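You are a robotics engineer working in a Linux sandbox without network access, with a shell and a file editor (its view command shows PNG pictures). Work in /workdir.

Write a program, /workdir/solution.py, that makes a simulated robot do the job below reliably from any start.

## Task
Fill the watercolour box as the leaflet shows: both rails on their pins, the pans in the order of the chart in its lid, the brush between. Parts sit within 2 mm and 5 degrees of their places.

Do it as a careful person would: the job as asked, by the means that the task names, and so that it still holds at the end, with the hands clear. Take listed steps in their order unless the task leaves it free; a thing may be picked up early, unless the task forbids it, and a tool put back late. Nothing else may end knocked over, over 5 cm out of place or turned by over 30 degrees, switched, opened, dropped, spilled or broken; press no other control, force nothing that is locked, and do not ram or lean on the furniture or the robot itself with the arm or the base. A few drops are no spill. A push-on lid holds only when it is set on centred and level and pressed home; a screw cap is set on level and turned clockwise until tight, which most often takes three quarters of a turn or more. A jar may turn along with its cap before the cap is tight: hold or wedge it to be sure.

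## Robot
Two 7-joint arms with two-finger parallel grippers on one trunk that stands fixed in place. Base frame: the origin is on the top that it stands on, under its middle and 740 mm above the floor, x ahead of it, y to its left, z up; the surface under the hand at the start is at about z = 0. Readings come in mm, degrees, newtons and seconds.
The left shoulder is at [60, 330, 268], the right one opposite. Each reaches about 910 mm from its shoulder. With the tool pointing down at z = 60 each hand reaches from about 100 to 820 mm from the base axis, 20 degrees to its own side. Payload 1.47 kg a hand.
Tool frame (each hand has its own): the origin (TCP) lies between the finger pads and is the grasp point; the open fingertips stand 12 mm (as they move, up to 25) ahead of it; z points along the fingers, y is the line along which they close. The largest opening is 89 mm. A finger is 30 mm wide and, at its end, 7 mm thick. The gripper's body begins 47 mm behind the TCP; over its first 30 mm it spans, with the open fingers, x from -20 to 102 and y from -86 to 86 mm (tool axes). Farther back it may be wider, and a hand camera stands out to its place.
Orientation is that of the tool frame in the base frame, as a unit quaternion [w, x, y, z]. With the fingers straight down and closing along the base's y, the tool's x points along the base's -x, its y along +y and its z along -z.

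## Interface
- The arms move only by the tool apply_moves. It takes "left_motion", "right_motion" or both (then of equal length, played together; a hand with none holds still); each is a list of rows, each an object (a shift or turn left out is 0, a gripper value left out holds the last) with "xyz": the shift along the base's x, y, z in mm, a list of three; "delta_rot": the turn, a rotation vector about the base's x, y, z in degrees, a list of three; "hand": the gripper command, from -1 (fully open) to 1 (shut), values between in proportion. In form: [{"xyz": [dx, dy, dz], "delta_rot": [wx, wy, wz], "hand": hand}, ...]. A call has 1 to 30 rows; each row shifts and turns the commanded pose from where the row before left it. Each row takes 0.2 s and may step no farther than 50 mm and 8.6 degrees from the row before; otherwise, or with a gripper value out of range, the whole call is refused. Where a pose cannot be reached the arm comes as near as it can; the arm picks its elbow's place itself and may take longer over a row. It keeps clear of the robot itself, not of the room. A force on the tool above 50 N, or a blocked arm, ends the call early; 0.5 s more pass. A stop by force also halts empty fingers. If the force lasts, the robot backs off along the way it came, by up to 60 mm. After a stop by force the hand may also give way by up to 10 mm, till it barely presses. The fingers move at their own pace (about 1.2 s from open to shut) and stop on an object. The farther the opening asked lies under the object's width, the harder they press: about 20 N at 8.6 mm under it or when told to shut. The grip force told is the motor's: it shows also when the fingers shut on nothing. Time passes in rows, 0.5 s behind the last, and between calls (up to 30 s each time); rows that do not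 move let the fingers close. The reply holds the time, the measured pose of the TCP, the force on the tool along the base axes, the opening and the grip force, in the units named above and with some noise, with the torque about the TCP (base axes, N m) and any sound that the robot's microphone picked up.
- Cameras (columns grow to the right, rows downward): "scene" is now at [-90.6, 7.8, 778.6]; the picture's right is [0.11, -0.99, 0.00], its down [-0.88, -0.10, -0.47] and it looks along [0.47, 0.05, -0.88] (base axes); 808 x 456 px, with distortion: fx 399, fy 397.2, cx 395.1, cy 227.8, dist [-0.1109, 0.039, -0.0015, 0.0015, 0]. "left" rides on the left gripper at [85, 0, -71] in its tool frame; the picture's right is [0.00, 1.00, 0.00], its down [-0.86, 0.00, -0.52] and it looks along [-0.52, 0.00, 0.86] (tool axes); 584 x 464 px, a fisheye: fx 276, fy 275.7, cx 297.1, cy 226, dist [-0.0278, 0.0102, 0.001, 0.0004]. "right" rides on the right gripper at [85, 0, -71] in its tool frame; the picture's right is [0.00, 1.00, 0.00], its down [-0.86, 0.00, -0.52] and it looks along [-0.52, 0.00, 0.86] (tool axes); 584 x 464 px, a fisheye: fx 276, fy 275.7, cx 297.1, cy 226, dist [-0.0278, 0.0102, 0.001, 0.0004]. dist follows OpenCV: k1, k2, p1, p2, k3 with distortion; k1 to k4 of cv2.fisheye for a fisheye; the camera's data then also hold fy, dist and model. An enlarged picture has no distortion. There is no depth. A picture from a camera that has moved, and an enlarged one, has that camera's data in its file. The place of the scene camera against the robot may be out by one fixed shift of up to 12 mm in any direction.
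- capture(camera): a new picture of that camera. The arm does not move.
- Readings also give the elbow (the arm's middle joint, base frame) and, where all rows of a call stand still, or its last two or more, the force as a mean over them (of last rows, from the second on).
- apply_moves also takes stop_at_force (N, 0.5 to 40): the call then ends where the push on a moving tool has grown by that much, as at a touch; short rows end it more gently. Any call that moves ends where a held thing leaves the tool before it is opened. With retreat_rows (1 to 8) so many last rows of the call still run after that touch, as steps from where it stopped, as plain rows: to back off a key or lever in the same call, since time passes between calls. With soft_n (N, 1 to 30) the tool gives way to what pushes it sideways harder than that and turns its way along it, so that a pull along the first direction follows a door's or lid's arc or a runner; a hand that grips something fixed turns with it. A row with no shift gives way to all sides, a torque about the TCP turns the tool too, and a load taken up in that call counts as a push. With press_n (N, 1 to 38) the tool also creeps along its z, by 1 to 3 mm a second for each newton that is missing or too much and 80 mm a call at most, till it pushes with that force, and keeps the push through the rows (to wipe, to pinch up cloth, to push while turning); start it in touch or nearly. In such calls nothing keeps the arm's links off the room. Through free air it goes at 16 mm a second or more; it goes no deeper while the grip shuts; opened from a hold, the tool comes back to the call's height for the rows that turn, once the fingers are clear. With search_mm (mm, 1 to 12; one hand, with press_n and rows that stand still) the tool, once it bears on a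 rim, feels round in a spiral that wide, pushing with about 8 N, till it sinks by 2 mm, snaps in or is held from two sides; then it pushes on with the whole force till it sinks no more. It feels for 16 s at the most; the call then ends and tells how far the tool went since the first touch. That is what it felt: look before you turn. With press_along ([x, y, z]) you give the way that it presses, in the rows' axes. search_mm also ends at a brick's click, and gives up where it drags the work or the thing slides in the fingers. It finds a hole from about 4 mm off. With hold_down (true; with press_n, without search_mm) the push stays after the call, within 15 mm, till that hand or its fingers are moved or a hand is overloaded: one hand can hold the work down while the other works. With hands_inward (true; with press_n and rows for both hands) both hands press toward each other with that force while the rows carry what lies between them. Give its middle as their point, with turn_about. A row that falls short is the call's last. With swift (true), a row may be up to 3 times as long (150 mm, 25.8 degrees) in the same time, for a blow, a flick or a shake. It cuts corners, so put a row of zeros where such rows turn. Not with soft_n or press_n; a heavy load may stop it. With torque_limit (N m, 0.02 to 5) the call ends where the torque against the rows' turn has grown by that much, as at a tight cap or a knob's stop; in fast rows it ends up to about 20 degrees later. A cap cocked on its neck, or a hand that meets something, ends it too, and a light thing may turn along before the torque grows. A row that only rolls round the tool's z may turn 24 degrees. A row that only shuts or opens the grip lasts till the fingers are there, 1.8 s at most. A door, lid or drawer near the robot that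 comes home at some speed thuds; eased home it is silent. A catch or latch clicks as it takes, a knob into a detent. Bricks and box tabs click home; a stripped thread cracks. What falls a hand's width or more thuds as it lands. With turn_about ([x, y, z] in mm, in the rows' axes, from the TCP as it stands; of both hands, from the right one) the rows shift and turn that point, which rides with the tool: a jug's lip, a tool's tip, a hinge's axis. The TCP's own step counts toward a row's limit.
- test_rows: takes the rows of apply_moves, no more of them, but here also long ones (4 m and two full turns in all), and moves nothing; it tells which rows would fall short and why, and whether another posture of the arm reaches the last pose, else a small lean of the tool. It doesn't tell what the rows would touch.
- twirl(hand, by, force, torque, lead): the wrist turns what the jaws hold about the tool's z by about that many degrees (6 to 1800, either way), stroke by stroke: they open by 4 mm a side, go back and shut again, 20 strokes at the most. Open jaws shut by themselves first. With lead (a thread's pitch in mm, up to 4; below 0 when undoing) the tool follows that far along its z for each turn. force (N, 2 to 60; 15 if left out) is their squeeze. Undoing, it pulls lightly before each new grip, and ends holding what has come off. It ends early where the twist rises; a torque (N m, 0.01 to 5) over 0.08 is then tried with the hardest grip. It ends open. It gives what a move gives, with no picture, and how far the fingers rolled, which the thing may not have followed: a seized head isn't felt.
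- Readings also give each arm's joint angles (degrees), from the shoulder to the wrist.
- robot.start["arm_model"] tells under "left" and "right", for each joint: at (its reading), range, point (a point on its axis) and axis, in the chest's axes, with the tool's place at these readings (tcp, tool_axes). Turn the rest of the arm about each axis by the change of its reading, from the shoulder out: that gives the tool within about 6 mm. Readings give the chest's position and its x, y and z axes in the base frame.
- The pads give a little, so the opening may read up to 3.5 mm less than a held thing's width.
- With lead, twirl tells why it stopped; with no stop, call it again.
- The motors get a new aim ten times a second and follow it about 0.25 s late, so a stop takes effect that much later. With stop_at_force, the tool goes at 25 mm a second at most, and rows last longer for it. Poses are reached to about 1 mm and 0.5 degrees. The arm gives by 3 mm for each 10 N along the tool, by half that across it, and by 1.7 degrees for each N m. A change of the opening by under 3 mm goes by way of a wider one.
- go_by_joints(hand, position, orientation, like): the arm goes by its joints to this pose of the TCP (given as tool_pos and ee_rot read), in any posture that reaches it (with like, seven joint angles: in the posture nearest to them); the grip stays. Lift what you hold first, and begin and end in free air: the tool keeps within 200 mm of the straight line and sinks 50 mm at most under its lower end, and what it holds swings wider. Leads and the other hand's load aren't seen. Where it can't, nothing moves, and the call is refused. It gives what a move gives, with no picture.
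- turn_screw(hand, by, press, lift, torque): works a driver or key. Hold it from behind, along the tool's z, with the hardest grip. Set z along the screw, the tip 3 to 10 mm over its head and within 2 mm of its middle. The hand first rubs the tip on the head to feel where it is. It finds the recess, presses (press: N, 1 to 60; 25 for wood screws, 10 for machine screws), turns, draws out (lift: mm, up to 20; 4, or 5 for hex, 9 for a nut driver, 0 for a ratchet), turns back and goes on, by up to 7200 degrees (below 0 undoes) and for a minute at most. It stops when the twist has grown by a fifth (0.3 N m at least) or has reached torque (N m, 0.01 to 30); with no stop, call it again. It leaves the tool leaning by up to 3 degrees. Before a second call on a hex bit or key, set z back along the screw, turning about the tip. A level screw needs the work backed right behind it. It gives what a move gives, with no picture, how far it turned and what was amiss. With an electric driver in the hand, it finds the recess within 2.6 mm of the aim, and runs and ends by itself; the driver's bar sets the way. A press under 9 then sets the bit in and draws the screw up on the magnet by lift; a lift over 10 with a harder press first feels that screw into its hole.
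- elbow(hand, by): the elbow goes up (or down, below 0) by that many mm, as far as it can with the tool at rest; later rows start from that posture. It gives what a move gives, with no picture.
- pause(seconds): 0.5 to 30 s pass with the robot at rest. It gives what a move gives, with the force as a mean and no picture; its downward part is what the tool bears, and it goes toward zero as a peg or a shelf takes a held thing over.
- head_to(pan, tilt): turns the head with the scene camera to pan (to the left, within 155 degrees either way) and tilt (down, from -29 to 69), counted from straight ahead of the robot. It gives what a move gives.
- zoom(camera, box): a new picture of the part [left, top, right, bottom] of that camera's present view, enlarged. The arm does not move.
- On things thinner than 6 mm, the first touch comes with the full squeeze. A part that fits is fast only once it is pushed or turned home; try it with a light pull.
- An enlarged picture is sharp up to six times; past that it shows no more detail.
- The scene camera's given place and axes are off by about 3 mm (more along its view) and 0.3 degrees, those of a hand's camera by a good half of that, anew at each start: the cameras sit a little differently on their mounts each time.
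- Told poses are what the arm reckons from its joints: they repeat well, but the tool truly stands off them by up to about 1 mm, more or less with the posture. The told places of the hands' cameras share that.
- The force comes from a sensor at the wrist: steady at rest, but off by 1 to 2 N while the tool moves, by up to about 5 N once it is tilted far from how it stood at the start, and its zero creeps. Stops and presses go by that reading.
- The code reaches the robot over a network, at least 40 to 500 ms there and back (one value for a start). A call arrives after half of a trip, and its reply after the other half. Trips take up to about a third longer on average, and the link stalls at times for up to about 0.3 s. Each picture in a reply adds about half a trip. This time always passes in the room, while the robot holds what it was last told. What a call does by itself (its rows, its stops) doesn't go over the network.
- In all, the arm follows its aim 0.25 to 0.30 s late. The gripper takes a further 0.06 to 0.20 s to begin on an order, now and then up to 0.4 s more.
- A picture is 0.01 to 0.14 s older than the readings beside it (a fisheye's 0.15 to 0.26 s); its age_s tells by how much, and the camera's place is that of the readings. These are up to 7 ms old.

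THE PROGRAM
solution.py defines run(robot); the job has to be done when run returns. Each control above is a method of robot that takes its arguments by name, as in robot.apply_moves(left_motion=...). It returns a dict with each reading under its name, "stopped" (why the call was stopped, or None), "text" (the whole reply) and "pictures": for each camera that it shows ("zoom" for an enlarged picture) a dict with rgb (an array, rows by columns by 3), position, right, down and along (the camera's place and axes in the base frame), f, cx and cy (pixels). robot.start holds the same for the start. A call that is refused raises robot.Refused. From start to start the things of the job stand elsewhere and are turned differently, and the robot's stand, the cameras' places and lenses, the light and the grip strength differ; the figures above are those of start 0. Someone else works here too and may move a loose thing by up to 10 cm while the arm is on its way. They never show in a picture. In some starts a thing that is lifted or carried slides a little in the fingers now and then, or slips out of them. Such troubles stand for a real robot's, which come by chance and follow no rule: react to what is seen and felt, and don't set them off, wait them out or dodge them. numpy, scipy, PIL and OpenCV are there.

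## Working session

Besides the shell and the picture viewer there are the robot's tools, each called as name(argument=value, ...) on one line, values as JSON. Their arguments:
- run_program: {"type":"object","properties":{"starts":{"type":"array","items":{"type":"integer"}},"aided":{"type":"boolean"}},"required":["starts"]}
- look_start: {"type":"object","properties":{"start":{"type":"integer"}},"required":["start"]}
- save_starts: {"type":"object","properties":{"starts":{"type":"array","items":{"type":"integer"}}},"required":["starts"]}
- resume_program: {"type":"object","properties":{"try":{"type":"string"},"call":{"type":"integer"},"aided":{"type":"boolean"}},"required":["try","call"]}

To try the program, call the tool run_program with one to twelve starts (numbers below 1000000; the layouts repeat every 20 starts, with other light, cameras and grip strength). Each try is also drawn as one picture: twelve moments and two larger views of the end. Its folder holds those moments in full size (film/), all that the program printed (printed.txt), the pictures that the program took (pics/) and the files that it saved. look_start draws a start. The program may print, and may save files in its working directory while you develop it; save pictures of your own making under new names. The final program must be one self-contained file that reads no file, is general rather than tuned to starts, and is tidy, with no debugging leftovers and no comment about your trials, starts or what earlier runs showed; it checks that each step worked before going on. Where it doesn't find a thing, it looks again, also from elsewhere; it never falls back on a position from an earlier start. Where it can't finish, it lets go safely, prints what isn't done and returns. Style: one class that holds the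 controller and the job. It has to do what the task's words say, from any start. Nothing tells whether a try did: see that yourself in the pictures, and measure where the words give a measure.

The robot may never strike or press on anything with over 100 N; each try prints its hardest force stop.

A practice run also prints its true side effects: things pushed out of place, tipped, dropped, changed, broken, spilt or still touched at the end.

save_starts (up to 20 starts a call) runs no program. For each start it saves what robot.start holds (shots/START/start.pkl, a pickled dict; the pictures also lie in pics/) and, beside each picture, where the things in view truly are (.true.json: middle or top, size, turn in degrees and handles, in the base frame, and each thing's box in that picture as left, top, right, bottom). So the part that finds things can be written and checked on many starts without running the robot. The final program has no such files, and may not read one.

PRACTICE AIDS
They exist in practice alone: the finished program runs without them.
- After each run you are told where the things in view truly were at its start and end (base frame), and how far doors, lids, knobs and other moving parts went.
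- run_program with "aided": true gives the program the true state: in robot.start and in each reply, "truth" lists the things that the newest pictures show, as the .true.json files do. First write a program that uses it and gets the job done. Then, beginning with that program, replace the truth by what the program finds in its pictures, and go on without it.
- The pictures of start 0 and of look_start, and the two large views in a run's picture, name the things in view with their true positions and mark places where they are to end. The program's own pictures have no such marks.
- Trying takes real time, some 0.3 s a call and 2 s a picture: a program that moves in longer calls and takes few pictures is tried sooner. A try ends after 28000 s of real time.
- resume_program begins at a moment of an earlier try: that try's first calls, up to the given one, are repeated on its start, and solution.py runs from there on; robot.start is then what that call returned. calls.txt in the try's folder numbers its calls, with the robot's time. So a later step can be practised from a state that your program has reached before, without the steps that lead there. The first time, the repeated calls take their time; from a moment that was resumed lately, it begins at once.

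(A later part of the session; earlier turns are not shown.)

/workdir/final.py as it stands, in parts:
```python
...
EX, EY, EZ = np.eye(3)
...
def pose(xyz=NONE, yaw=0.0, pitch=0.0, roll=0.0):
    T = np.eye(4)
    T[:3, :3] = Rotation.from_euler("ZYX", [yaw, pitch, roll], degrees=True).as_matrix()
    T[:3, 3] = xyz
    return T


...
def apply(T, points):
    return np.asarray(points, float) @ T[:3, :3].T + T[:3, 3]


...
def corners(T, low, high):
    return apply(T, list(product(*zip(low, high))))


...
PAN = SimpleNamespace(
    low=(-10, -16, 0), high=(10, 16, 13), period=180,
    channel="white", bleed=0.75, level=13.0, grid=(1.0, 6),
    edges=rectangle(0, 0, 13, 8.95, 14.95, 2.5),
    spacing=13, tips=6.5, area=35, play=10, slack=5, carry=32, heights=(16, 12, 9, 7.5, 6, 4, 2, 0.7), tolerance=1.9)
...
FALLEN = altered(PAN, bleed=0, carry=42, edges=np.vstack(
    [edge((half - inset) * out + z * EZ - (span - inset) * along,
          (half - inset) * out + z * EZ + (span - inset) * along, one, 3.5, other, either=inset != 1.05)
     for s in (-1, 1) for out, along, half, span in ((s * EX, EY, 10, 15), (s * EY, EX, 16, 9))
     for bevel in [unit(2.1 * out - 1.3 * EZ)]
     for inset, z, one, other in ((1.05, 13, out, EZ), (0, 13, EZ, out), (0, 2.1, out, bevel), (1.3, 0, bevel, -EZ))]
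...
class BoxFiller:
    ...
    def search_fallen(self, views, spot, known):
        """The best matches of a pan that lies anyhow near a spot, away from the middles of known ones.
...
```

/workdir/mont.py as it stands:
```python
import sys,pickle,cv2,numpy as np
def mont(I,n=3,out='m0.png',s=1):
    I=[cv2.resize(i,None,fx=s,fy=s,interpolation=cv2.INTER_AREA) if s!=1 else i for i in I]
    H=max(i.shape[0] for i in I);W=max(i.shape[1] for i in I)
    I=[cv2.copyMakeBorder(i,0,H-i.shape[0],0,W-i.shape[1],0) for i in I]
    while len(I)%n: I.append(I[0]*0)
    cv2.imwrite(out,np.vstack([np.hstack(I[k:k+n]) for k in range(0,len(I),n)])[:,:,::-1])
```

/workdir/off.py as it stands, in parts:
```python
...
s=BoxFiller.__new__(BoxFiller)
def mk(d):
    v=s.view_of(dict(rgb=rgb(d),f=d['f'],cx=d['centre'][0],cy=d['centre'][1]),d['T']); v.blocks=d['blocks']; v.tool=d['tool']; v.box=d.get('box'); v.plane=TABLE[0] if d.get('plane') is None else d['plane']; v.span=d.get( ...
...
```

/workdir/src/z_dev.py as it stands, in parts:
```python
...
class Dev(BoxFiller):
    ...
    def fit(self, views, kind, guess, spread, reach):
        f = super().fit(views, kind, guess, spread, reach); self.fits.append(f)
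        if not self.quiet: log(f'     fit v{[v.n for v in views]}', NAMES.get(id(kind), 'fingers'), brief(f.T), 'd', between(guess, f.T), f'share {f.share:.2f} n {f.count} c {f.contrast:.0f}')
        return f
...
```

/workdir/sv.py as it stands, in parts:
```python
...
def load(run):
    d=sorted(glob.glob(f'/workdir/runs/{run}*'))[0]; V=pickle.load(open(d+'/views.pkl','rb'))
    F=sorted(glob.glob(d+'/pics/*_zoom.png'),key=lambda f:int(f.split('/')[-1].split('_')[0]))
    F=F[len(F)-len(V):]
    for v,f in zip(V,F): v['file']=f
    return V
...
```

```bash
cd /workdir; cat src/f_job.py; cat src/z_dev.py src/x_drop.py
```

```text
    # ---------------------------------------------------------------- choosing a grip

    @staticmethod
    def hold(width, offset, height, lean=0):
        """A grip across y, with the middle of the fingers' ends at an offset along x and a height."""
        return pose((offset, 0, height), pitch=lean) @ pose(fingertip(width) * EZ) @ DOWN

    @staticmethod
    def outline(opening):
        """Points on the fingers, their links, the gripper's body and the camera, in the tool's frame."""
        half, tip = opening / 2, fingertip(opening)
        return np.array([(x, s * (half + out), tip - back) for s in (-1, 1) for x in np.linspace(-15.5, 15.5, 9)
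                         for out, back in ((0, 0), (3.5, 0), (7, 0), (7, 6), (12.5, 12), (20, 30), (40, 70))]
                        + [(102, y, -61) for y in (-25, 0, 25)])

    def risk(self, tools, width, play, obstacles):
        """For each of some tool poses, the cost of how near the fingers come to things, open or shut."""
        points = np.vstack([self.outline(width), self.outline(width + play)])
        room = gap(np.array([apply(T, points) for T in tools]), obstacles)
        return 100 * np.exp(-room / 1.5) + 30 * np.exp(-room / 6)

    def obstacles(self, kind, part):
        """The blocks that the fingers must clear at a part, with a floor for whatever it lies on."""
        blocks = [block(other, T) for other, T in self.loose if other.low != kind.low or apart(T, part) > kind.spacing]
        blocks += self.seated(RAIL, PAN, BRUSH) + [(self.box, *fitting) for fitting in FITTINGS] + self.blocked
        return ([other for other in blocks if gap([part[:3, 3]], [other]) < 130]
                + [(raised(TABLE[0], max(0, lowest(kind, part) - 3)), *TABLE[1:])])

    def free_spot(self, kind, T):
        """A part's pose, moved to a bare spot of the table nearby that both hands reach."""
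        blocks = [block(*other) for other in self.loose] + [block(BOX, self.box)]
        cover = apply(T, list(product(*np.linspace(kind.low, kind.high, 7).T[:2], [0]))) - T[:3, 3]
        spots = [np.array([x, y, 5]) for x in range(150, 440, 20) for y in range(-200, 260, 20)
                 if all(260 < norm((x, y) - hand.shoulder) < 640 for hand in self.hands)]
        spot = max(spots, key=lambda at: min(gap(at + cover * (1, 1, 0), blocks), 45) - 0.03 * norm(at - T[:3, 3]))
        return pose((*(spot - T[:3, 3])[:2], -lowest(kind, T))) @ T

    def direct(self, step, kind, part):
        """The ways to take a part straight to its place."""
        width, obstacles = 2 * kind.high[1], self.obstacles(kind, part)
        for flip, yaw, play in product(range(0, 360, kind.period), (0, 180), (kind.play, kind.slack)):
            turned, grip = part @ pose(yaw=flip), pose(step.offset * EX, yaw) @ self.hold(width, 0, kind.tips)
            cost = yaw / 30 + 20 * (play < kind.play) + self.risk([turned @ grip], width, play, obstacles)[0]
            yield dict(part=turned, goal=self.box @ step.place, grip=grip, width=width, play=play, cost=cost, final=True)

    def detours(self, step, kind, part):
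        """The ways to take a part to a free spot, where a pan that has fallen is tipped toward upright.

        laid is the part's pose in a level frame in which the fingers close along y.
        """
        obstacles, spot = self.obstacles(kind, part), self.free_spot(step.kind, pose(part[:3, 3], yaw_of(self.box)))
        for turn, (lean, tip) in product(QUARTER_TURNS, [(lean, 0) for lean in (0, 20, -20, 32, -30, 45, 60)]
                                         + [(-30, 75), (45, -75)]):
            points = corners(*block(kind, turn))
            length, width, height = np.ptp(points, axis=0)
            laid = pose(height / 2 * EZ - points.mean(0)) @ turn
            upright = (pose(pitch=90 * np.sign(tip)) @ laid)[2, 2]
            if (part @ inv(laid))[2, 2] < 0.6 or width > 45 or tip and (upright < laid[2, 2] + 0.5 or length > 25):
                continue
            goal = pose(pitch=tip) @ laid
            goal = raised(goal, -lowest(kind, goal))
            section = list(product(np.arange(0.5 - length / 2, length / 2), [0], np.arange(0.5, height)))
            at = np.array(list(product(np.linspace(-1, 1, 15) * min(length / 2 + 12, 45), np.arange(1, height + 8, 1.5))))
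            holds = np.array([self.hold(width, *place, lean) for place in at])
            q = np.array([apply(inv(T), section) for T in holds])
            area = np.sum((np.abs(q[..., 0]) < 14) & (q[..., 2] < fingertip(width) - 0.5), 1)
            firm = area > kind.area
            if not firm.any():
                continue
            grips = inv(laid) @ holds[firm]
            costs = (1500 / np.minimum(area[firm], 150) + np.abs(at[firm, 0]) / 6
                     + self.risk(goal @ grips, width, kind.slack, [(pose(), *TABLE[1:])]) / 2)
            cost, k, play = min((total.min(), total.argmin(), play) for play in (kind.play, kind.slack) for total in [
                costs + 20 * (play < kind.play) + self.risk(part @ grips, width, play, obstacles)])
            for spin in range(0, 360, 180 if length > 45 else 90):
                yield dict(part=part, goal=spot @ pose(yaw=spin) @ goal, grip=grips[k], width=width, play=play,
                           cost=cost + 60 + abs(lean) / 3 + 120 * (1 - upright), final=False)

    @staticmethod
    def route(plan):
        """The tool's poses from above a part to where it is to go. By an arm's foot, it lifts backward."""
        taken = plan.part @ plan.grip
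        above, lift = taken @ pose(-55 * EZ), plan.kind.carry - lowest(plan.kind, plan.part)
        way = taken[:3, 2] / taken[2, 2] if norm(np.abs(taken[:2, 3]) - np.abs(plan.hand.shoulder)) < 200 else EZ
        return [raised(above, TRAVEL - above[2, 3]), above, taken, pose(lift * way) @ taken,
                aloft(plan.kind, plan.goal) @ plan.grip, plan.goal @ plan.grip]

    def choose(self, step, kind, parts, limit):
        """The best plan that an arm can follow: into the box if that costs under a limit, else any."""
        plans = []
        for ways, limit in ((self.direct, limit), (self.detours, 700))[kind is FALLEN:]:
            for hand, way in product(self.hands, [way for part in parts for way in ways(step, kind, part)]):
                plan = SimpleNamespace(hand=hand, kind=kind, **way)
                route = self.route(plan)
                points = np.vstack([self.outline(plan.width + plan.play), corners(*block(kind, inv(plan.grip)))])
                plan.cost += (self.strain(hand, route[:3] + self.arc(hand, route[3], route[4], 4) + route[5:], points)
                              + abs(wrap(yaw_of(route[3]) - yaw_of(route[4]))) / 20)
                plans.append(plan)
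            plans.sort(key=lambda plan: -plan.cost)
            while plans and plans[-1].cost < limit:
                plan = plans.pop()
                if self.reaches(plan.hand, self.route(plan)):
                    return plan
        raise RuntimeError(f"no hand reaches {step.name}")

    # ---------------------------------------------------------------- handling a part

    def pick(self, plan):
        """Measures a part from close by, grips it and lifts it."""
        hand, kind, part, route = plan.hand, plan.kind, plan.part, self.route(plan)
        self.focus = part
        self.move(hand, route[0])
        self.grip(hand, plan.width + plan.play)
        for distance, span, turn in ((55, 14, 12), (25, 4, 0)):
            self.move(hand, part @ plan.grip @ pose(-distance * EZ))
            part = self.match(self.look(hand, corners(*block(kind, part, span + 4))), kind, part, span, turn)
        if abs(part[2, 3] - plan.part[2, 3]) > 2.5:
            raise RuntimeError("the part does not lie as it seemed to")
        if self.descend(hand, part @ plan.grip, (20, 15, 10, 6, 3, 1, 0)) > 1.2:
            half, tip = hand.opening / 2, fingertip(hand.opening)
            self.blocked += [(hand.T @ pose(yaw=yaw), (-15, half + 1, tip), (15, half + 7, tip + 12)) for yaw in (0, 180)]
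            self.move(hand, hand.aim @ pose(-28 * EZ), step=10)
            raise RuntimeError("the fingers met something on the way down")
        grasp = inv(plan.grip @ pose(between(part @ plan.grip, hand.T)[:3] * (1, 0, 1)))
        self.grip(hand, plan.width - 8.5)
        hand.load = SimpleNamespace(kind=kind, width=plan.width, grasp=grasp, first=grasp)
        self.check_hold(hand)
        self.blocked = []
        self.move(hand, pose((route[3] - route[2])[:3, 3]) @ hand.aim, step=15)

    def carry(self, hand, T, step=25):
        """Brings the hand's load over a pose, at carrying height."""
        self.move(hand, aloft(hand.load.kind, T) @ inv(hand.load.grasp), step)

    def let_go(self, hand):
        """Opens the fingers a little and draws them back."""
        load, hand.load = hand.load, None
        self.grip(hand, load.width + load.kind.slack)
        self.move(hand, hand.aim @ pose(-28 * EZ), step=10)

    def set_down(self, hand, T):
        """Sets the hand's load down at a pose on the table."""
        self.carry(hand, T)
        self.descend(hand, T @ inv(hand.load.grasp), (24, 18, 14, 11, 8, 6, 4, 2, 0.5))
        self.let_go(hand)

    def check_grasp(self, hand, view):
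        """Measures how the load sits in the fingers and takes up a slide. Returns the grasp to aim with."""
        load = hand.load
        seen = self.fit([view], load.kind, view.tool @ load.grasp, (4, 0.3, 4, 0.3, 8, 0.3), 4)
        if seen.share < 0.6:
            raise RuntimeError("the part does not show clearly in the fingers")
        slide = between(view.tool @ load.grasp, seen.T) * (1, 0, 1, 0, 1, 0)
        load.grasp = load.grasp @ twist(slide * (np.abs(slide) > 1))
        if (np.abs(between(load.first, load.grasp)[::2]) > (2.5, 4, 6)).any():
            raise RuntimeError("the part has slid too far in the fingers")
        if load.kind is not PAN:
            return load.grasp
        seen = self.fit([view], PAN, view.tool @ load.grasp, (3, 0.3, 0.1, 0.2, 0.2, 0.3), 2)
        return load.grasp @ pose(between(view.tool @ load.grasp, seen.T)[0] * EX)

    def hover(self, hand, step):
        """Measures a step's place and the load from above. Returns the place and the grasp."""
        for _ in range(4):
            self.carry(hand, self.box @ pose((-step.offset, *step.place[1:3, 3])))
            before = self.box
            view = self.sight_box(hand)
            place = self.box @ step.place
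            if np.abs(between(before, self.box)).max() > 15:
                continue
            if step.kind is PAN:
                self.carry(hand, place @ pose((-16 * np.sign(hand.load.grasp[0, 0]), 0, 0)))
                place, view = self.sight_pocket(hand, step)
            if place is not None:
                return place, self.check_grasp(hand, view)
        self.focus = self.box @ step.place
        raise RuntimeError(f"the place of {step.name} cannot be made out")

    def insert(self, hand, step):
        """Lowers the hand's load into its place and lets go. Returns that place."""
        for miss in ((0, 0), (0, 0), (1.2, 0), (-1.2, 0), (0, 1.2), (0, -1.2)):
            place, grasp = self.hover(hand, step)
            aim = place @ pose((*miss, 0))
            self.move(hand, aloft(step.kind, aim) @ inv(grasp), step=15)
            if self.descend(hand, aim @ inv(grasp), step.kind.heights) < step.kind.heights[-1] + 1.8:
                self.let_go(hand)
                return place
            self.move(hand, aloft(step.kind, aim) @ inv(grasp), step=15)
        raise RuntimeError(f"{step.name} does not go in")

    @staticmethod
    def lies_at(kind, T, place):
        """Whether a part's pose is that of a place."""
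        return any(apart(T, place) < kind.tolerance and norm(between(place, turned)[3:]) < 4
                   and np.abs(corners(*block(kind, turned)) - corners(*block(kind, place)))[:, 2].max() < 2
                   for turned in (T @ pose(yaw=flip) for flip in range(0, 360, kind.period)))

    def sits(self, hand, step, place):
        """Whether the hand's camera shows the part that it has let go in its place."""
        if step.kind is PAN:
            view = self.look(hand, corners(*block(PAN, place, 8)))
        else:
            view = self.sight_box(hand)
            place = self.box @ step.place
        tilt = 0.3 if step.kind is BRUSH else 3
        seen = self.fit([view], step.kind, place, (2, 2, 0.2, tilt, tilt, 3), 2.5)
        return seen.share > 0.6 and self.lies_at(step.kind, seen.T, place)

    def recover(self):
        """Sets down what a hand still holds: on a free spot, or else right below it."""
        focus = self.focus
        for hand, way in product(self.hands, ("aside", "below", "here")):
            if hand.load:
                kind, T = hand.load.kind, hand.T @ hand.load.grasp
                try:
                    if way == "here":
                        self.let_go(hand)
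                    else:
                        self.carry(hand, T, step=15)
                        self.set_down(hand, self.free_spot(kind, T) if way == "aside" else raised(T, -lowest(kind, T)))
                except self.troubles as trouble:
                    print(f"While setting down: {trouble}")
        self.focus = focus

    # ---------------------------------------------------------------- the job

    def review(self, view):
        """Opens again the step of each pan that the head's view does not show in its place."""
        for step in STEPS:
            if step.kind is PAN and step.name in self.done - self.examined and self.pan_shown(view, step) != step.swatch:
                print(f"{step.name} does not show in its place")
                self.done.remove(step.name)
                self.focus = self.box @ step.place

    def attempt(self, last):
        """Looks at the table and does the next thing, given how the last try ended. Returns how this one did."""
        view = self.survey()
        for hand in self.hands:
            if not hand.calibrated:
                self.calibrate(hand)
                return "ready"
        if last == "placed":
            self.review(view)
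        step = next((step for step in STEPS if step.name not in self.done), None)
        if step is None:
            return "finished"
        kind, parts = self.locate(step, view, wary=last == "trouble")
        if (self.lies_at(step.kind, parts[0], self.box @ step.place)
                and (kind is not FALLEN or self.pan_shown(view, step) in (None, step.swatch))):
            self.examined.add(step.name)
        else:
            plan = self.choose(step, kind, parts, 700 if last == "moved" else 100)
            self.pick(plan)
            if not plan.final:
                self.set_down(plan.hand, plan.goal)
                return "moved"
            if not self.sits(plan.hand, step, self.insert(plan.hand, step)):
                raise RuntimeError(f"{step.name} does not sit in its place")
        self.done.add(step.name)
        return "placed"

    def work(self):
        """Does the steps in their order, and gives up after a dozen tries that bring it no further."""
        self.robot.head_to(pan=0, tilt=62)
        self.head = self.robot.capture(camera="scene")["pictures"]["scene"]
        last, most, idle = "ready", 0, 0
        while last != "finished" and idle < 12:
            try:
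                last = self.attempt(last)
            except self.troubles as trouble:
                print(f"Trouble: {trouble}")
                last = "trouble"
                self.recover()
            most, idle = (len(self.done), 0) if len(self.done) > most else (most, idle + 1)
        try:
            self.park()
        except self.troubles as trouble:
            print(f"The arms are not parked: {trouble}")
        missing = [step.name for step in STEPS if step.name not in self.done]
        print("Not done: " + ", ".join(missing) if missing else "The box is filled.")


import pickle, time, traceback
np.set_printoptions(precision=2, suppress=True, linewidth=200)
LOG = open('log.txt', 'w')
def log(*a): print(*a, file=LOG, flush=True)
def brief(T): return np.r_[T[:3, 3], yaw_of(T)]
def tilt(T): return round(float(np.degrees(np.arccos(np.clip(T[2, 2], -1, 1)))), 1)
NAMES = {id(BOX): 'box', id(RAIL): 'rail', id(PAN): 'pan', id(BRUSH): 'brush', id(FALLEN): 'fallen'}
class Counting:
    def __init__(s, robot):
        s.r = robot; s.n = 0; s.start = robot.start; s.Refused = robot.Refused; s.last = None
        s.resumed = not all(k in s.start.get('pictures', {}) for k in ('left', 'right', 'scene')) or s.start.get('time_s', 9) > 1
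        if s.resumed:
            s.start = dict(robot.pause(seconds=0.5))
            s.start['pictures'] = {k: robot.capture(camera=k)['pictures'][k] for k in ('left', 'right', 'scene')}
    def __getattr__(s, k):
        f = getattr(s.r, k)
        def g(**kw):
            s.n += 1; o = f(**kw); s.last = o
            if o.get('stopped'): log('   STOPPED', s.n, o['stopped'][:90])
            return o
        return g
class Dev(BoxFiller):
    nview = 0; quiet = 0
    def hush(self, f, *a, **k):
        self.quiet += 1
        try: return f(*a, **k)
        finally: self.quiet -= 1
    def view_of(self, picture, place):
        v = BoxFiller.view_of(picture, place); v.n = self.nview; self.nview += 1; v.call = self.robot.n
        self.views.append(v)
        for old in self.views[:-8]:
            if old is not self.first and old is not self.before and not hasattr(old, 'box'): old.rgb = old.white = old.red = None
        return v
    def save(self):
        pickle.dump([dict(call=v.call, T=v.T, f=v.f, centre=v.centre, blocks=v.blocks, **{k: getattr(v, k, None) for k in ('tool', 'box', 'plane', 'span')}) for v in self.views], open('views.pkl', 'wb'))
    def fit(self, views, kind, guess, spread, reach):
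        f = super().fit(views, kind, guess, spread, reach); self.fits.append(f)
        if not self.quiet: log(f'     fit v{[v.n for v in views]}', NAMES.get(id(kind), 'fingers'), brief(f.T), 'd', between(guess, f.T), f'share {f.share:.2f} n {f.count} c {f.contrast:.0f}')
        return f
    def match(self, view, kind, guess, *a, **k):
        self.fits = []
        try: T = self.hush(super().match, view, kind, guess, *a, **k)
        except RuntimeError: log(f'     match v{view.n}', NAMES[id(kind)], 'FAILED', brief(guess), [(round(float(f.share), 2), f.count) for f in self.fits]); raise
        f = max(self.fits, key=lambda f: f.count)
        log(f'     match v{view.n}', NAMES[id(kind)], brief(T), 'd', between(guess, f.T), f'share {f.share:.2f} n {f.count}'); return T
    def find_box(self, view):
        self.fits = []; r = self.hush(super().find_box, view); f = max(self.fits, key=lambda f: f.count)
        log(f'   box v{view.n}', r, brief(f.T), f'share {f.share:.2f} n {f.count}', 'shift', self.shift[:2]); return r
    def find_loose(self, view, kind):
        r = self.hush(super().find_loose, view, kind)
        log('   loose', NAMES[id(kind)], len(r), [tuple(int(x) for x in brief(T)[[0, 1, 3]]) for T in r] if len(r) < 4 else ''); return r
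    def pan_shown(self, view, step):
        self.fits = []; r = self.hush(super().pan_shown, view, step); f = self.fits[0]; u = self.unlikeness(view, f.T)
        self.shown.append((f.share, apart(f.T, self.box @ step.place), np.delete(u, step.swatch).min() - u[step.swatch])); return r
    def review(self, view):
        self.shown = []; super().review(view)
        if self.shown: S = np.array(self.shown); log(f'   review share {S[:, 0].min():.2f} off {S[:, 1].max():.2f} colour margin {S[:, 2].min():.2f}')
    def changes(self, view, earlier):
        r = super().changes(view, earlier); log(f'   changes v{view.n} v{earlier.n}', [tuple(int(x) for x in T[:2, 3]) for T in r][:12]); return r
    def study(self, kind, spot):
        q, self.quiet = self.quiet, 0
        try: r = super().study(kind, spot)
        finally: self.quiet = q
        self.fits = []; self.studied = [v.n for v in r]; return r
    def examine(self, kind, spot, known):
        T = self.hush(super().examine, kind, spot, known); F = sorted(self.fits[-37::4], key=lambda f: -f.count * f.share)[:3]
        log('   examine', brief(spot), 'views', self.studied, '->', None if T is None else (brief(T), tilt(T)), [(round(float(f.share), 2), f.count) for f in F])
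        if T is not None: self.found.append((self.studied, NAMES[id(kind)], T)); pickle.dump(self.found, open('found.pkl', 'wb'))
        return T
    def choose(self, step, *a):
        t = time.time(); p = super().choose(step, *a)
        log('   plan', step.name, p.hand.name, 'final' if p.final else 'RELOCATE', f'cost {p.cost:.0f} w {p.width:.0f}+{p.play} {time.time() - t:.0f}s u{getattr(self, "unreach", 0)}', brief(p.part), 'tilt', tilt(p.part), 'grip', self.polar(p.hand, p.part @ p.grip).round(), 'goal', brief(p.goal).round(), tilt(p.goal), self.polar(p.hand, p.goal @ p.grip).round()); return p
    def reaches(self, hand, route):
        r = super().reaches(hand, route)
        if not r: self.unreach = getattr(self, 'unreach', 0) + 1
        return r
    def descend(self, hand, goal, heights):
        self.forces = []; h = super().descend(hand, goal, heights); F = self.forces
        log(f'    descend c{self.robot.n} left {h:.2f}', between(goal, hand.T), 'F', np.array([norm(f - F[0]) if f is not None else -1 for f in F[1:]]).round(1) if F[0] is not None else None); return h
    forces = []
    def move(self, *a, **k):
        f = super().move(*a, **k); self.forces = self.forces[-12:] + [f]; return f
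    def grip(self, hand, w):
        super().grip(hand, w); log(f'    grip {w:.1f} -> {hand.opening}')
    def sits(self, hand, *a):
        r = super().sits(hand, *a); log('   sits', r); return r
    def attempt(self, last):
        log(f'== done {len(self.done)} last {last} call {self.robot.n} t {time.time() - self.t0:.0f}'); self.fits = []; self.shown = []
        try: return super().attempt(last)
        except Exception as e:
            log('  TROUBLE', self.robot.n, e)
            if not isinstance(e, RuntimeError): log(traceback.format_exc())
            raise
def start(robot, cls=None):
    d = (cls or Dev)(Counting(robot)); d.views = []; d.found = []; d.fits = []; d.t0 = time.time(); return d
def go(d):
    try: d.work()
    except Exception: print(traceback.format_exc()[-900:])
    finally: d.save(); print('calls', d.robot.n, 'real', round(time.time() - d.t0), 'done', len(d.done))
def run(robot): go(start(robot))


P_DROP = {id(RAIL): 0.6, id(PAN): 0.45, id(BRUSH): 1.0}
class Dropper(Dev):
    dropped = None
    def insert(self, hand, step):
        if step.name not in self.tried:
            self.tried.add(step.name)
            if self.rng.random() < P_DROP[id(step.kind)]:
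                T = hand.T @ hand.load.grasp; goal = self.box @ step.place
                u = self.rng.uniform(0.55, 1.0)
                at = pose(T[:3, 3] + u * (goal - T)[:3, 3] + np.r_[self.rng.normal(size=2) * 6, 0], yaw_of(goal) + (1 - u) * wrap(yaw_of(T) - yaw_of(goal)))
                self.carry(hand, at); log('  DROP', step.name, 'at', brief(inv(self.box) @ at).round(), 'call', self.robot.n)
                w, hand.load = hand.load.width, None; self.grip(hand, w + 3)
                raise RuntimeError('dropped on purpose')
        return super().insert(hand, step)
    def overlook(self):
        v = super().overlook(); now = {}
        for t in (self.robot.last.get('truth') or []):
            k = t['name'] + str(sum(n.startswith(t['name']) for n in now)); now[k] = np.r_[t['centre'], t['yaw'], t.get('tilt', 0)]
        ch = [f"{k[:8]} {x.astype(int)}" for k, x in now.items() if k in self.was and (np.abs(x - self.was[k]) > (2, 2, 2, 4, 4)).any()]
        if ch: log('   TRUTH', '; '.join(ch))
        self.was.update(now); return v
def run(robot):
    d = start(robot, Dropper); d.tried = set(); d.was = {}; d.rng = np.random.default_rng(int(abs(robot.start['left_tool_pos'][0]) * 10)); go(d)
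```

```bash
cd /workdir; ls; cat off.py; cat pl.py; cat sv.py; cat lg.sh; cat ts2.py; ls tries 2>/dev/null | tail -20
```

```text
__pycache__
base.py
br.py
cal1.py
cal2.py
cal3.py
cal4.py
cal5.py
cal6.py
cal7.py
cb.py
cbr.py
ch.pkl
ch.py
ch2.py
chk.py
col.pkl
col.py
ctl.py
cz.py
exp.py
exp2.py
exp3.py
exp4.py
final.py
fing.pkl
fix0.pkl
leaf.py
lg.sh
m0.png
m1.png
m2.png
mk.sh
mont.py
off.py
pics
pl.py
runs
shots
solution.py
src
src_v1
st.py
start0
sv.py
t2.py
t_survey.py
tab.py
tb.py
tri.py
ts.pkl
ts.py
ts2.py
tum.pkl
tum.py
tum2.py
tum3.pkl
tum3.py
vis.py
import pickle,glob,re,sys
exec(open('/workdir/final.py').read())
from sv import load,rgb
np.set_printoptions(precision=2,suppress=True,linewidth=190)
s=BoxFiller.__new__(BoxFiller)
def mk(d):
    v=s.view_of(dict(rgb=rgb(d),f=d['f'],cx=d['centre'][0],cy=d['centre'][1]),d['T']); v.blocks=d['blocks']; v.tool=d['tool']; v.box=d.get('box'); v.plane=TABLE[0] if d.get('plane') is None else d['plane']; v.span=d.get('span') or TABLE[2][:2]; return v
def brief(T): return np.r_[T[:3,3],yaw_of(T)]
def logged(run,pat):
    out=[]
    for l in open(sorted(glob.glob(f'/workdir/runs/{run}*'))[0]+'/log.txt'):
        m=re.search(pat+r' \[([^\]]*)\]',l)
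        if m: a=[float(x) for x in m.group(2).split()]; out.append((int(m.group(1)),pose(a[:3],a[3])))
    return out
s.chart=None; s.done=set(); s.loose=[]; s.blocked=[]
from off import *
s.hands=[SimpleNamespace(name=n,side=d,shoulder=np.array([60,330*d])) for n,d in (('left',1),('right',-1))]
def plans(step,kind,part,ways):
    P=[]
    for hand, way in product(s.hands, list(ways(step, kind, part))):
        plan = SimpleNamespace(hand=hand, kind=kind, **way); route = s.route(plan)
        points = np.vstack([s.outline(plan.width + plan.play), corners(*block(kind, inv(plan.grip)))])
        plan.base=plan.cost
        plan.cost += (s.strain(hand, route[:3] + s.arc(hand, route[3], route[4], 4) + route[5:], points) + abs(wrap(yaw_of(route[3]) - yaw_of(route[4]))) / 20)
        P.append(plan)
    return sorted(P,key=lambda p:p.cost)
def show(p): print(p.hand.name,f'{p.base:.0f} {p.cost:.0f} w{p.width:.0f}+{p.play}',s.polar(p.hand,p.part@p.grip).round(),s.polar(p.hand,p.goal@p.grip).round(),'tip',apply(p.part@p.grip,fingertip(p.width)*EZ)-p.part[:3,3],'goal tilt %.0f'%np.degrees(np.arccos(p.goal[2,2])))
if __name__=='__main__':
    s.box=pose((274.7,69.1,0),-96.4); s.done={x.name for x in STEPS[:12]}
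    part=pose((128.5,267.8,0),-54.8); s.loose=[(PAN,part)]
    for p in plans(STEPS[12],PAN,part,s.detours)[:56]: show(p)
"""sv.py RUN v1 v2 ... [s=scale] [n=cols]: montage of saved views"""
import sys,pickle,glob,cv2,numpy as np
from mont import mont
def load(run):
    d=sorted(glob.glob(f'/workdir/runs/{run}*'))[0]; V=pickle.load(open(d+'/views.pkl','rb'))
    F=sorted(glob.glob(d+'/pics/*_zoom.png'),key=lambda f:int(f.split('/')[-1].split('_')[0]))
    F=F[len(F)-len(V):]
    for v,f in zip(V,F): v['file']=f
    return V
def rgb(v): return cv2.imread(v['file'])[:,:,::-1].copy()
if __name__=='__main__':
    o=dict(a.split('=') for a in sys.argv[2:] if '=' in a); V=load(sys.argv[1]); I=[]
    for a in sys.argv[2:]:
        if '=' not in a:
            im=rgb(V[int(a)]); cv2.putText(im,a,(5,25),0,.9,(255,255,0),2); I.append(im)
    mont(I,int(o.get('n',min(3,len(I)))),'/workdir/m0.png',float(o.get('s',.7)))
#!/bin/sh
# lg.sh RUN pattern nlines : compact log from first match of pattern
awk -v p="$2" '$0~p{c=1} c' runs/$1/log.txt | grep -v "loose\|box v\|  grip \|review\|changes\|match.* box .*share" | sed 's/array//g; s/  */ /g; s/\[ /[/g; s/ d \[[^]]*\]//' | cut -c1-${4:-170} | head -$3
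from ts import *
C=pickle.load(open('ts.pkl','rb'))
def relax(vs,f,sp=.4):
    out=[]
    for v in vs:
        g=s.fit([v],FALLEN,f.T,(sp,sp,sp,.01,.01,.01),1)
        out.append(SimpleNamespace(**{**vars(v),'T':pose((f.T-g.T)[:3,3])@v.T}))
    return s.fit(out,FALLEN,f.T,(3,3,3,8,8,8),1)
def desc(f,c):
    e='' if c['true'] is None else '%4.1f %3.0f'%(norm(apply(f.T,6.5*EZ)-apply(c['true'],6.5*EZ)),np.degrees(np.arccos(min(1,f.T[:3,2]@c['true'][:3,2]))))
    return f'{f.share:.2f} {f.count:3d} {e}'
def one(c):
    vs=views(c); known=[corners(*b).mean(0) for b in vs[0].blocks if np.allclose(b[2],PAN.high)]
    ok=lambda f: lowest(FALLEN,f.T)>-2 and all(norm(apply(f.T,6.5*EZ)-k)>6 for k in known)
    F=sorted(filter(ok,[s.fit(vs,FALLEN,T,(3,3,3,8,8,8),2.5) for T in c['guesses']]),key=lambda f:-f.count*f.share)
    if not F: return f"{c['run']} {c['n'][0]} none"
    G=sorted([relax(vs,f) for f in F[:10]],key=lambda f:-f.count*f.share)
    rival=next((g for g in G if g.T[:3,2]@G[0].T[:3,2]<.9),None)
    return f"{c['run']:12s} {c['n'][0]:3d} {'neg' if c['true'] is None else 'pos'} | {desc(F[0],c)} | {desc(G[0],c)} | rival {desc(rival,c) if rival else ''}"
if __name__=='__main__':
    with Pool(2) as p:
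        for l in p.map(one,C): print(l)
```

```bash
cd /workdir; cat ts.py; ls runs | tail -30; ./lg.sh 029_start2 "DROP rail" 60 200
```

```text
"""test set for examine: guesses cached"""
from off import *
import os
from multiprocessing import Pool
def cases():
    R=pickle.load(open('tum3.pkl','rb'))
    for run in ('023','024','025'):
        D=pickle.load(open(glob.glob(f'runs/{run}*')[0]+'/spots.pkl','rb'))
        for spot,n in D['spots']:
            yield dict(run=run,n=n,spot=pose((*spot[:2],0)),extra=[block(PAN,D['box']@st.place) for st in STEPS[2:4]],true=R[(run,n[0])],known=[])
    for run,n,spot,true in (('026_start10',26,(348.5,-151.5),pose((352.2,-153.3,0),78.4)),('026_start3',89,(368,-118.5),pose((370.5,-138,0),-69)),('026_start6',20,(147.5,0),pose((150,0,0),-6)),('026_start6',36,(147.5,0),pose((150,0,0),-6)),('026_start3',64,(149.7,19.8),pose((150.3,19.5,0),-83)),('026_start1',23,(356,340.5),pose((356,344,0),-82)),('026_start6',23,(398,-99),pose((379,-98,0),152))):
        yield dict(run=run,n=[n,n+1,n+2],spot=pose((*spot,0)),extra=[],true=true,known=[])
    seen=[]
    for r in ('026_start3','026_start7','026_start6','026_start1'):
        for l in open(f'runs/{r}/log.txt'):
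            m=re.search(r'examine \[([^\]]*)\] views \[(\d+).*None \[\(([\d.]+)',l)
            if m and .4<float(m.group(3))<.63:
                a=np.array([float(x) for x in m.group(1).split()][:2]); n=int(m.group(2))
                if all(norm(a-b)>3 for b in seen): seen.append(a); yield dict(run=r,n=[n,n+1,n+2],spot=pose((*a,0)),extra=[],true=None,known=[])
def views(c):
    V=load(c['run']); vs=[mk(V[i]) for i in c['n']]
    for v in vs: v.blocks=v.blocks+c['extra']
    return vs
def prep(c):
    vs=views(c); known=[corners(*b).mean(0) for b in vs[0].blocks if np.allclose(b[2],PAN.high)]
    c['guesses']=s.search_fallen(vs,c['spot'],known); return c
if __name__=='__main__':
    with Pool(os.cpu_count()) as p: C=p.map(prep,list(cases()))
    pickle.dump(C,open('ts.pkl','wb')); print(len(C),os.cpu_count())
018_start5
018_start6
018_start7
018_start8
018_start9
019_start0
019_start2
019_start8
020_start0
021_start2
022_start8
023_start0
024_start2
025_start8
026_start1
026_start10
026_start3
026_start5
026_start6
026_start7
027_start7
028_start7
029_start0
029_start11
029_start13
029_start14
029_start19
029_start2
029_start4
029_start9
 DROP rail 1 at [-40. 63. 8. -0.] call 43
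 TROUBLE 44 dropped on purpose
== done 0 last trouble call 44 t 76
 TRUTH pan rail [324 77 18 -88 0]
 examine [323.2 76.48 0. -88.02] views [10, 11, 12] -> (([323.76, 75.94, 13.97, -87.93]), 0.7) [(0.91, 505), (0.9, 498), (0.9, 496)]
 plan rail 1 right final cost 17 w 39+13 2s u0 [323.76 75.94 13.97 -87.93] tilt 0.7 grip [483. 57. 42. 35. -0. 1.] goal [297. 36. 4. -87.] 0.0 [436. 57. 32. 36. -0. 0.]
 match v14 rail [323.47 77.7 14.31 -87.76] share 0.90 n 179
 match v15 rail [323.56 77.47 14.47 -87.77] share 0.93 n 186
 descend c75 left 0.13 [-0.02 0.37 -0.13 0.02 -0.23 -0.04] F [0.1 0.2 0.2 0.1 0.2 0.2]
 fit v[16] rail [297.89 35.37 31.43 -86.87] share 0.87 n 166 c 47
 descend c87 left 3.07 [-0.03 -0.03 -3.07 0.16 0. 0.3 ] F [0.1 0. 0.1 0.2 0.2 0.1]
 fit v[17] rail [296.6 36. 3.97 -86.53] share 0.94 n 189 c 64
 sits True
== done 1 last placed call 90 t 158
 TRUTH pan rail [297 35 8 -87 0]
 plan rail 2 right final cost 46 w 39+13 3s u0 [477.35 -163.9 0. -91.23] tilt 0.0 grip [449. 22. 28. 67. -0. 0.] goal [236. 33. 4. -87.] 0.0 [403. 64. 32. 29. -0. 0.]
 match v19 rail [475.87 -163.99 0.23 -91.03] share 0.90 n 180
 match v20 rail [475.98 -164.29 0.1 -91.03] share 0.87 n 174
 descend c108 left -0.30 [-0.7 0.14 0.3 0.08 -0.08 0.11] F [0.2 0.2 0.2 0.1 0.3 0.2]
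 DROP rail 2 at [11. -17. 5. -0.] call 111
 TROUBLE 112 dropped on purpose
== done 1 last trouble call 112 t 190
 TRUTH pan rail [243 22 20 -83 21]
 examine [250.01 22.38 32.6 -87.08] views [22, 23, 24] -> (([297.89, 12.67, 3.02, -86.63]), 0.3) [(0.81, 382), (0.8, 381), (0.8, 381)]
 plan rail 2 right final cost 206 w 39+13 4s u0 [297.89 12.67 3.02 -86.63] tilt 0.3 grip [418. 55. 31. 38. -0. 0.] goal [236. 33. 4. -87.] 0.0 [403. 64. 32. 29. -0. 0.]
 match v26 rail [298.14 12.55 4.08 -86.51] share 0.71 n 142
 match v27 rail [298.31 12.38 4.1 -86.53] share 0.73 n 147
 descend c140 left 9.20 [1.12 0.97 -9.2 0.41 0.16 0.23] F [0.1 0.8 7.1]
 TROUBLE 141 the fingers met something on the way down
== done 1 last trouble call 141 t 240
 TRUTH pan rail [239 21 18 -82 15]
 examine [297.89 12.67 3.02 -86.63] views [29, 30, 31] -> (([299.34, 11.98, 4.57, -86.53]), 0.7) [(0.8, 461), (0.78, 450), (0.78, 449)]
 plan rail 2 right RELOCATE cost 265 w 39+3.5 4s u0 [299.34 11.98 4.57 -86.53] tilt 0.7 grip [448. 58. 33. 35. -0. 1.] goal [150. 60. 0. -87.] 0.0 [437. 78. 28. 15. -0. 0.]
 match v33 rail [298.5 12.56 4.01 -86.53] share 0.76 n 151
 match v34 rail [298.52 12.22 3.99 -86.52] share 0.78 n 147
 descend c172 left 0.00 [0.25 0.15 -0. -0.02 0.1 -0.17] F [0.1 0.1 0.2 0.1 0. 0.1]
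 descend c184 left 0.60 [-0.06 -0.22 -0.6 -0.16 -0.17 0.07] F [0.1 0.2 0.2 0.1 0.1 0.2 0.2 0.2]
== done 1 last moved call 186 t 326
 TRUTH pan rail [149 83 4 -87 0]
 plan rail 2 right final cost 29 w 39+13 4s u0 [150.62 83.91 0. -87.19] tilt 0.0 grip [424. 78. 28. 15. -0. 0.] goal [237. 33. 4. -87.] 0.0 [404. 64. 32. 29. -0. 0.]
 match v36 rail [148.53 83.91 0.35 -86.95] share 0.85 n 170
 match v37 rail [148.54 83.77 0.24 -86.93] share 0.92 n 183
 descend c204 left 0.26 [0.33 -0.12 -0.26 -0.16 -0. 0.15] F [0.1 0.2 0.2 0.1 0.2 0.2]
 fit v[38] rail [236.26 33.54 31.93 -86.99] share 0.84 n 135 c 34
 descend c211 left 18.34 [2.37 0.91 -18.34 -0.49 -0.01 -0.18] F [5.]
 fit v[39] rail [236.37 32.49 32.66 -86.8 ] share 0.88 n 125 c 47
 TROUBLE 214 the part has slid too far in the fingers
 descend c225 left 0.84 [0.57 0.05 -0.84 -0.16 -0. -0. ] F [0.1 0.2 0.2 0.1 0.1 0.1 0.1 0.2]
== done 1 last trouble call 227 t 397
 TRUTH pan rail [351 -161 4 -87 0]
 examine [236.42 33.27 31.94 -86.6 ] views [41, 42, 43] -> (([240.15, 22.06, 14.33, -79.83]), 15.6) [(0.91, 510), (0.75, 417), (0.75, 417)]
 plan rail 2 right RELOCATE cost 138 w 39+13 4s u0 [240.15 22.06 14.33 -79.83] tilt 15.6 grip [330. 70. 44. 30. -3. 15.] goal [150. 60. 0. -87.] 0.0 [357. 75. 28. 18. -0. -0.]
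 match v45 rail [238.9 22.01 14.26 -79.62] share 0.91 n 165
 match v46 rail [239.2 22.09 14.03 -79.63] share 0.95 n 168
 descend c259 left -0.15 [0.15 0.03 0.15 0.07 -0.24 -0.07] F [0.2 0.2 0.1 0.1 0.1 0.1]
 descend c271 left 0.95 [-0.53 0.11 -0.95 0.25 -0.07 0.2 ] F [0.1 0.2 0.2 0.2 0. 0.2 0.2 0.7]
== done 1 last moved call 273 t 470
 TRUTH pan rail [150 59 4 -87 0]
 plan rail 2 right final cost 33 w 39+13 3s u0 [350.81 -160.1 0. -86.7 ] tilt 0.0 grip [337. 30. 28. 63. -0. 0.] goal [235. 33. 4. -87.] 0.0 [403. 64. 32. 29. -0. 0.]
 match v48 rail [350.01 -160.41 0.07 -86.5 ] share 0.86 n 173
```

```bash
cd /workdir; grep -n "examine\|DROP\|TRUTH" runs/029_start13/log.txt | sed 's/array//g; s/  */ /g' | cut -c1-200 | head -30; echo; grep -n "examine\|DROP\|TRUTH" runs/029_start9/log.txt | sed 's/array//g; s/  */ /g' | cut -c1-200 | tail -40
```

```text
24: DROP rail 1 at [44. 66. 10. 0.] call 42
28: TRUTH pan rail [327 39 18 -89 0]
35: examine [328.43 38.91 0. -88.43] views [10, 11, 12] -> (([327.1 , 38.88, 14.05, -88.55]), 1.0) [(1.0, 557), (1.0, 557), (1.0, 557)]
50: TRUTH pan rail [293 83 8 -90 0]
61: DROP rail 2 at [-11. -14. 6. 0.] call 110
65: TRUTH pan rail [237 93 18 -94 16]
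72: examine [248.72 93.95 32.52 -90.08] views [22, 23, 24] -> (([293.96, 58.01, 3.7 , -89.78]), 0.3) [(0.85, 471), (0.85, 471), (0.85, 471)]
86: examine [293.96 58.01 3.7 -89.78] views [29, 30, 31] -> (([292.97, 59.45, 3.47, -89.76]), 0.2) [(0.83, 465), (0.83, 465), (0.83, 465)]
96: TRUTH pan rail [431 -97 11 -90 5]
111: examine [436.2 -97.32 0. 87.14] views [38, 39, 40] -> (([429.16, -96.91, 6.76, 90.53]), 4.9) [(0.91, 519), (0.83, 474), (0.78, 442)]
124: TRUTH pan rail [150 39 4 -90 0]
130: examine [151.51 39.63 0. -90.09] views [45, 46, 47] -> (([150.99, 38.87, -0.21, -89.87]), 0.5) [(1.0, 581), (1.0, 581), (1.0, 580)]
162: TRUTH pan rail [236 96 18 -94 16]; pan rail [ 430 -119 4 -90 0]
169: examine [231.87 83.56 32.27 -89.84] views [57, 58, 59] -> (([238.04, 94.96, 14.31, -94.57]), 16.2) [(0.99, 549), (0.99, 549), (0.99, 549)]
184: TRUTH pan rail [233 83 8 -90 0]
206: TRUTH yellow p [ 390 -180 7 90 0]
213: examine [404. -64.5 16. -0. ] views [77, 78, 79] -> None [(0.43, 87), (0.41, 83), (0.42, 77)]
214: examine [123.5 316.5 16. -0. ] views [] -> None []
216: examine [423.5 -75. 16. -0. ] views [80, 81, 82] -> None [(0.47, 98), (0.47, 98), (0.48, 95)]
217: examine [270.5 399. 16. -0. ] views [] -> None []
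219: examine [450.5 -72. 16. -0. ] views [83, 84, 85] -> None [(0.44, 87), (0.36, 83), (0.33, 77)]
226: TRUTH yellow p [ 343 -240 7 92 0]
233: examine [ 405.5 -159. 16. -0. ] views [89, 90, 91] -> None [(0.61, 109), (0.59, 107), (0.59, 105)]
235: examine [ 425. -171. 16. -0.] views [92, 93, 94] -> None [(0.6, 110), (0.54, 100), (0.46, 92)]
237: examine [ 428. -190.5 16. -0. ] views [95, 96, 97] -> None [(0.65, 128), (0.55, 112), (0.55, 112)]
239: examine [ 426.5 -148.5 16. -0. ] views [98, 99, 100] -> None [(0.57, 104), (0.51, 105), (0.43, 85)]
241: examine [ 441.5 -175.5 16. -0. ] views [101, 102, 103] -> None [(0.54, 107), (0.52, 99), (0.4, 97)]
260: TRUTH yellow p [ 404 -178 11 91 22]
267: examine [404. -70.5 16. -0. ] views [115, 116, 117] -> None [(0.43, 87), (0.43, 87), (0.43, 81)]
268: examine [122. 318. 16. -0.] views [] -> None []

141: TRUTH red pain [ 370 -121 7 -86 0]
160: TRUTH red pain [292 49 14 -86 0]
180: TRUTH pink pai [294 26 14 -86 0]
200: TRUTH purple p [295 2 14 -86 0]
220: TRUTH blue pai [297 -21 14 -86 0]
240: TRUTH teal pai [228 91 14 94 0]
251: DROP pan 8 at [-44. -26. 8. -0.] call 462
255: TRUTH green pa [231 65 20 4 90]
263: examine [240.5 70.5 16. -0. ] views [79, 80, 81] -> (([230.83, 71.57, 18.78, -85.5 ]), 89.7) [(0.81, 157), (0.53, 100), (0.51, 100)]
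273: TRUTH green pa [ 370 -121 10 -86 90]
280: examine [ 369.5 -120. 16. -0. ] views [86, 87, 88] -> (([ 369.95, -113.66, 9.52, 94.1 ]), 89.7) [(0.84, 129), (0.84, 129), (0.84, 129)]
290: TRUTH green pa [ 369 -109 7 -87 0]
309: TRUTH green pa [231 67 14 -86 0]
320: DROP pan 9 at [-29. -12. 10. -3.] call 611
324: TRUTH beige pa [261 42 14 4 90]
332: examine [267.5 49.5 16. -0. ] views [101, 102, 103] -> None [(0.52, 89), (0.58, 76), (0.49, 84)]
333: examine [123.5 315. 16. -0. ] views [] -> None []
334: examine [267.5 399. 16. -0. ] views [] -> None []
356: examine [267.5 49.5 16. -0. ] views [112, 113, 114] -> None [(0.46, 104), (0.49, 91), (0.48, 89)]
378: examine [267.5 49.5 16. -0. ] views [123, 124, 125] -> None [(0.53, 94), (0.54, 86), (0.49, 92)]
379: examine [123.5 315. 16. -0. ] views [] -> None []
380: examine [267.5 399. 16. -0. ] views [] -> None []
402: examine [267.5 49.5 16. -0. ] views [134, 135, 136] -> None [(0.6, 89), (0.51, 91), (0.52, 88)]
403: examine [123.5 315. 16. -0. ] views [] -> None []
425: examine [267.5 49.5 16. -0. ] views [145, 146, 147] -> (([ 253.76, 42.1 , 13.96, -174.87]), 90.6) [(0.81, 145), (0.5, 94), (0.49, 84)]
442: examine [267.5 49.5 16. -0. ] views [152, 153, 154] -> None [(0.59, 94), (0.55, 83), (0.49, 88)]
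443: examine [123.5 316.5 16. -0. ] views [] -> None []
465: examine [267.5 49.5 16. -0. ] views [163, 164, 165] -> None [(0.47, 107), (0.51, 91), (0.48, 89)]
466: examine [123.5 315. 16. -0. ] views [] -> None []
467: examine [267.5 399. 16. -0. ] views [] -> None []
489: examine [267.5 49.5 16. -0. ] views [174, 175, 176] -> None [(0.6, 96), (0.5, 89), (0.5, 89)]
490: examine [123.5 316.5 16. -0. ] views [] -> None []
512: examine [267.5 49.5 16. -0. ] views [185, 186, 187] -> None [(0.51, 94), (0.43, 101), (0.5, 86)]
513: examine [123.5 315. 16. -0. ] views [] -> None []
514: examine [267.5 399. 16. -0. ] views [] -> None []
536: examine [267.5 49.5 16. -0. ] views [196, 197, 198] -> None [(0.5, 104), (0.52, 92), (0.51, 91)]
537: examine [122. 316.5 16. -0. ] views [] -> None []
538: examine [267.5 399. 16. -0. ] views [] -> None []
560: examine [267.5 49.5 16. -0. ] views [207, 208, 209] -> None [(0.6, 93), (0.52, 92), (0.51, 90)]
561: examine [123.5 316.5 16. -0. ] views [] -> None []
```

```bash
cd /workdir; python3 sv.py 029_start9 101 102 103 145 146 147 s=0.55 n=3
```

```text
(no output)
```

View /workdir/m0.png

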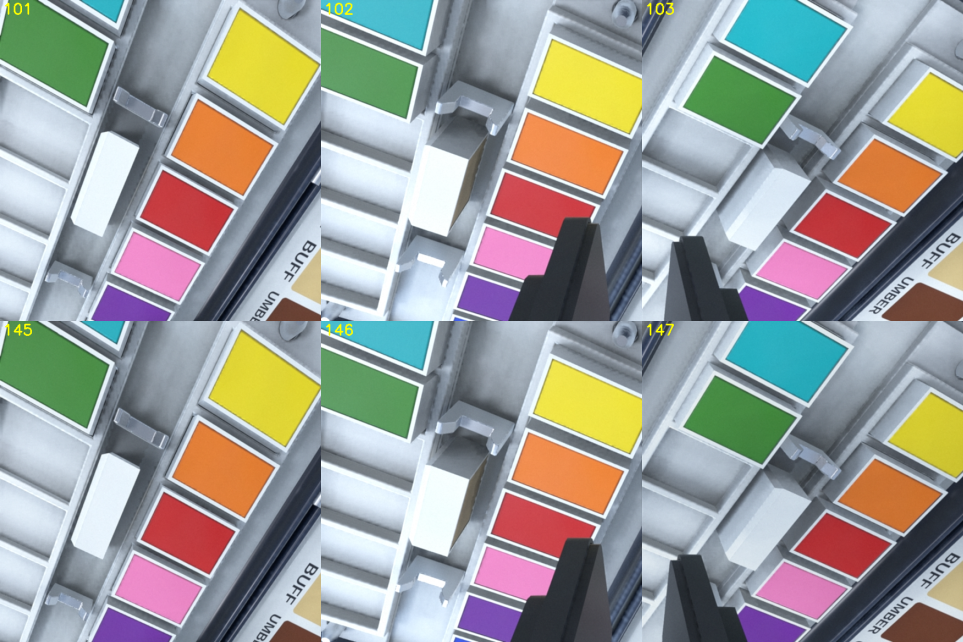

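```bash
cd /workdir; cat > t9.py <<'E'
from off import *
import time
V=load('029_start9'); F=pickle.load(open('runs/029_start9/found.pkl','rb'))
true=[f for f in F if f[0][0]==145][0][2]
def rank(G): 
    r=[(k//2) for k,T in enumerate(G) if norm(apply(T,6.5*EZ)-apply(true,6.5*EZ))<4 and abs(T[:3,2]@true[:3,2])>.95 and abs(T[:3,1]@true[:3,1])>.95]
    return sorted(set(r))
for n in (101,112,145):
    vs=[mk(V[i]) for i in (n,n+1,n+2)]
    known=[b for b in vs[0].blocks if np.allclose(b[2],PAN.high)]
    mid=[corners(*b).mean(0) for b in known]
    t=time.time(); G=s.search_fallen(vs,pose((267.5,49.5,0)),mid); print(n,rank(G),time.time()-t)
    print([tuple(apply(T,6.5*EZ).round().astype(int)) for T in G[:24:2]])
    f=s.fit(vs,FALLEN,true,(3,3,3,8,8,8),2.5); print(f.share,f.count)
E
python3 t9.py | sed 's/np.int64//g'
```

```text
101 [] 8.754436016082764
[((290), (52), (24)), ((290), (52), (24)), ((290), (52), (24)), ((264), (42), (14)), ((264), (42), (20)), ((262), (40), (14)), ((262), (40), (14)), ((262), (40), (12)), ((290), (52), (24)), ((286), (50), (22)), ((288), (50), (24)), ((290), (52), (24))]
0.6573033707865169 117
112 [] 9.329012393951416
[((262), (40), (14)), ((290), (52), (24)), ((264), (42), (14)), ((264), (42), (20)), ((290), (52), (24)), ((262), (40), (14)), ((290), (52), (24)), ((288), (52), (24)), ((262), (40), (12)), ((288), (50), (24)), ((262), (42), (12)), ((288), (52), (24))]
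0.7653631284916201 137
145 [39] 9.645556211471558
[((290), (52), (24)), ((264), (42), (18)), ((264), (42), (14)), ((262), (40), (12)), ((290), (52), (24)), ((262), (40), (14)), ((262), (40), (12)), ((290), (52), (24)), ((262), (42), (12)), ((288), (50), (24)), ((288), (52), (24)), ((262), (40), (14))]
0.7752808988764045 138
```

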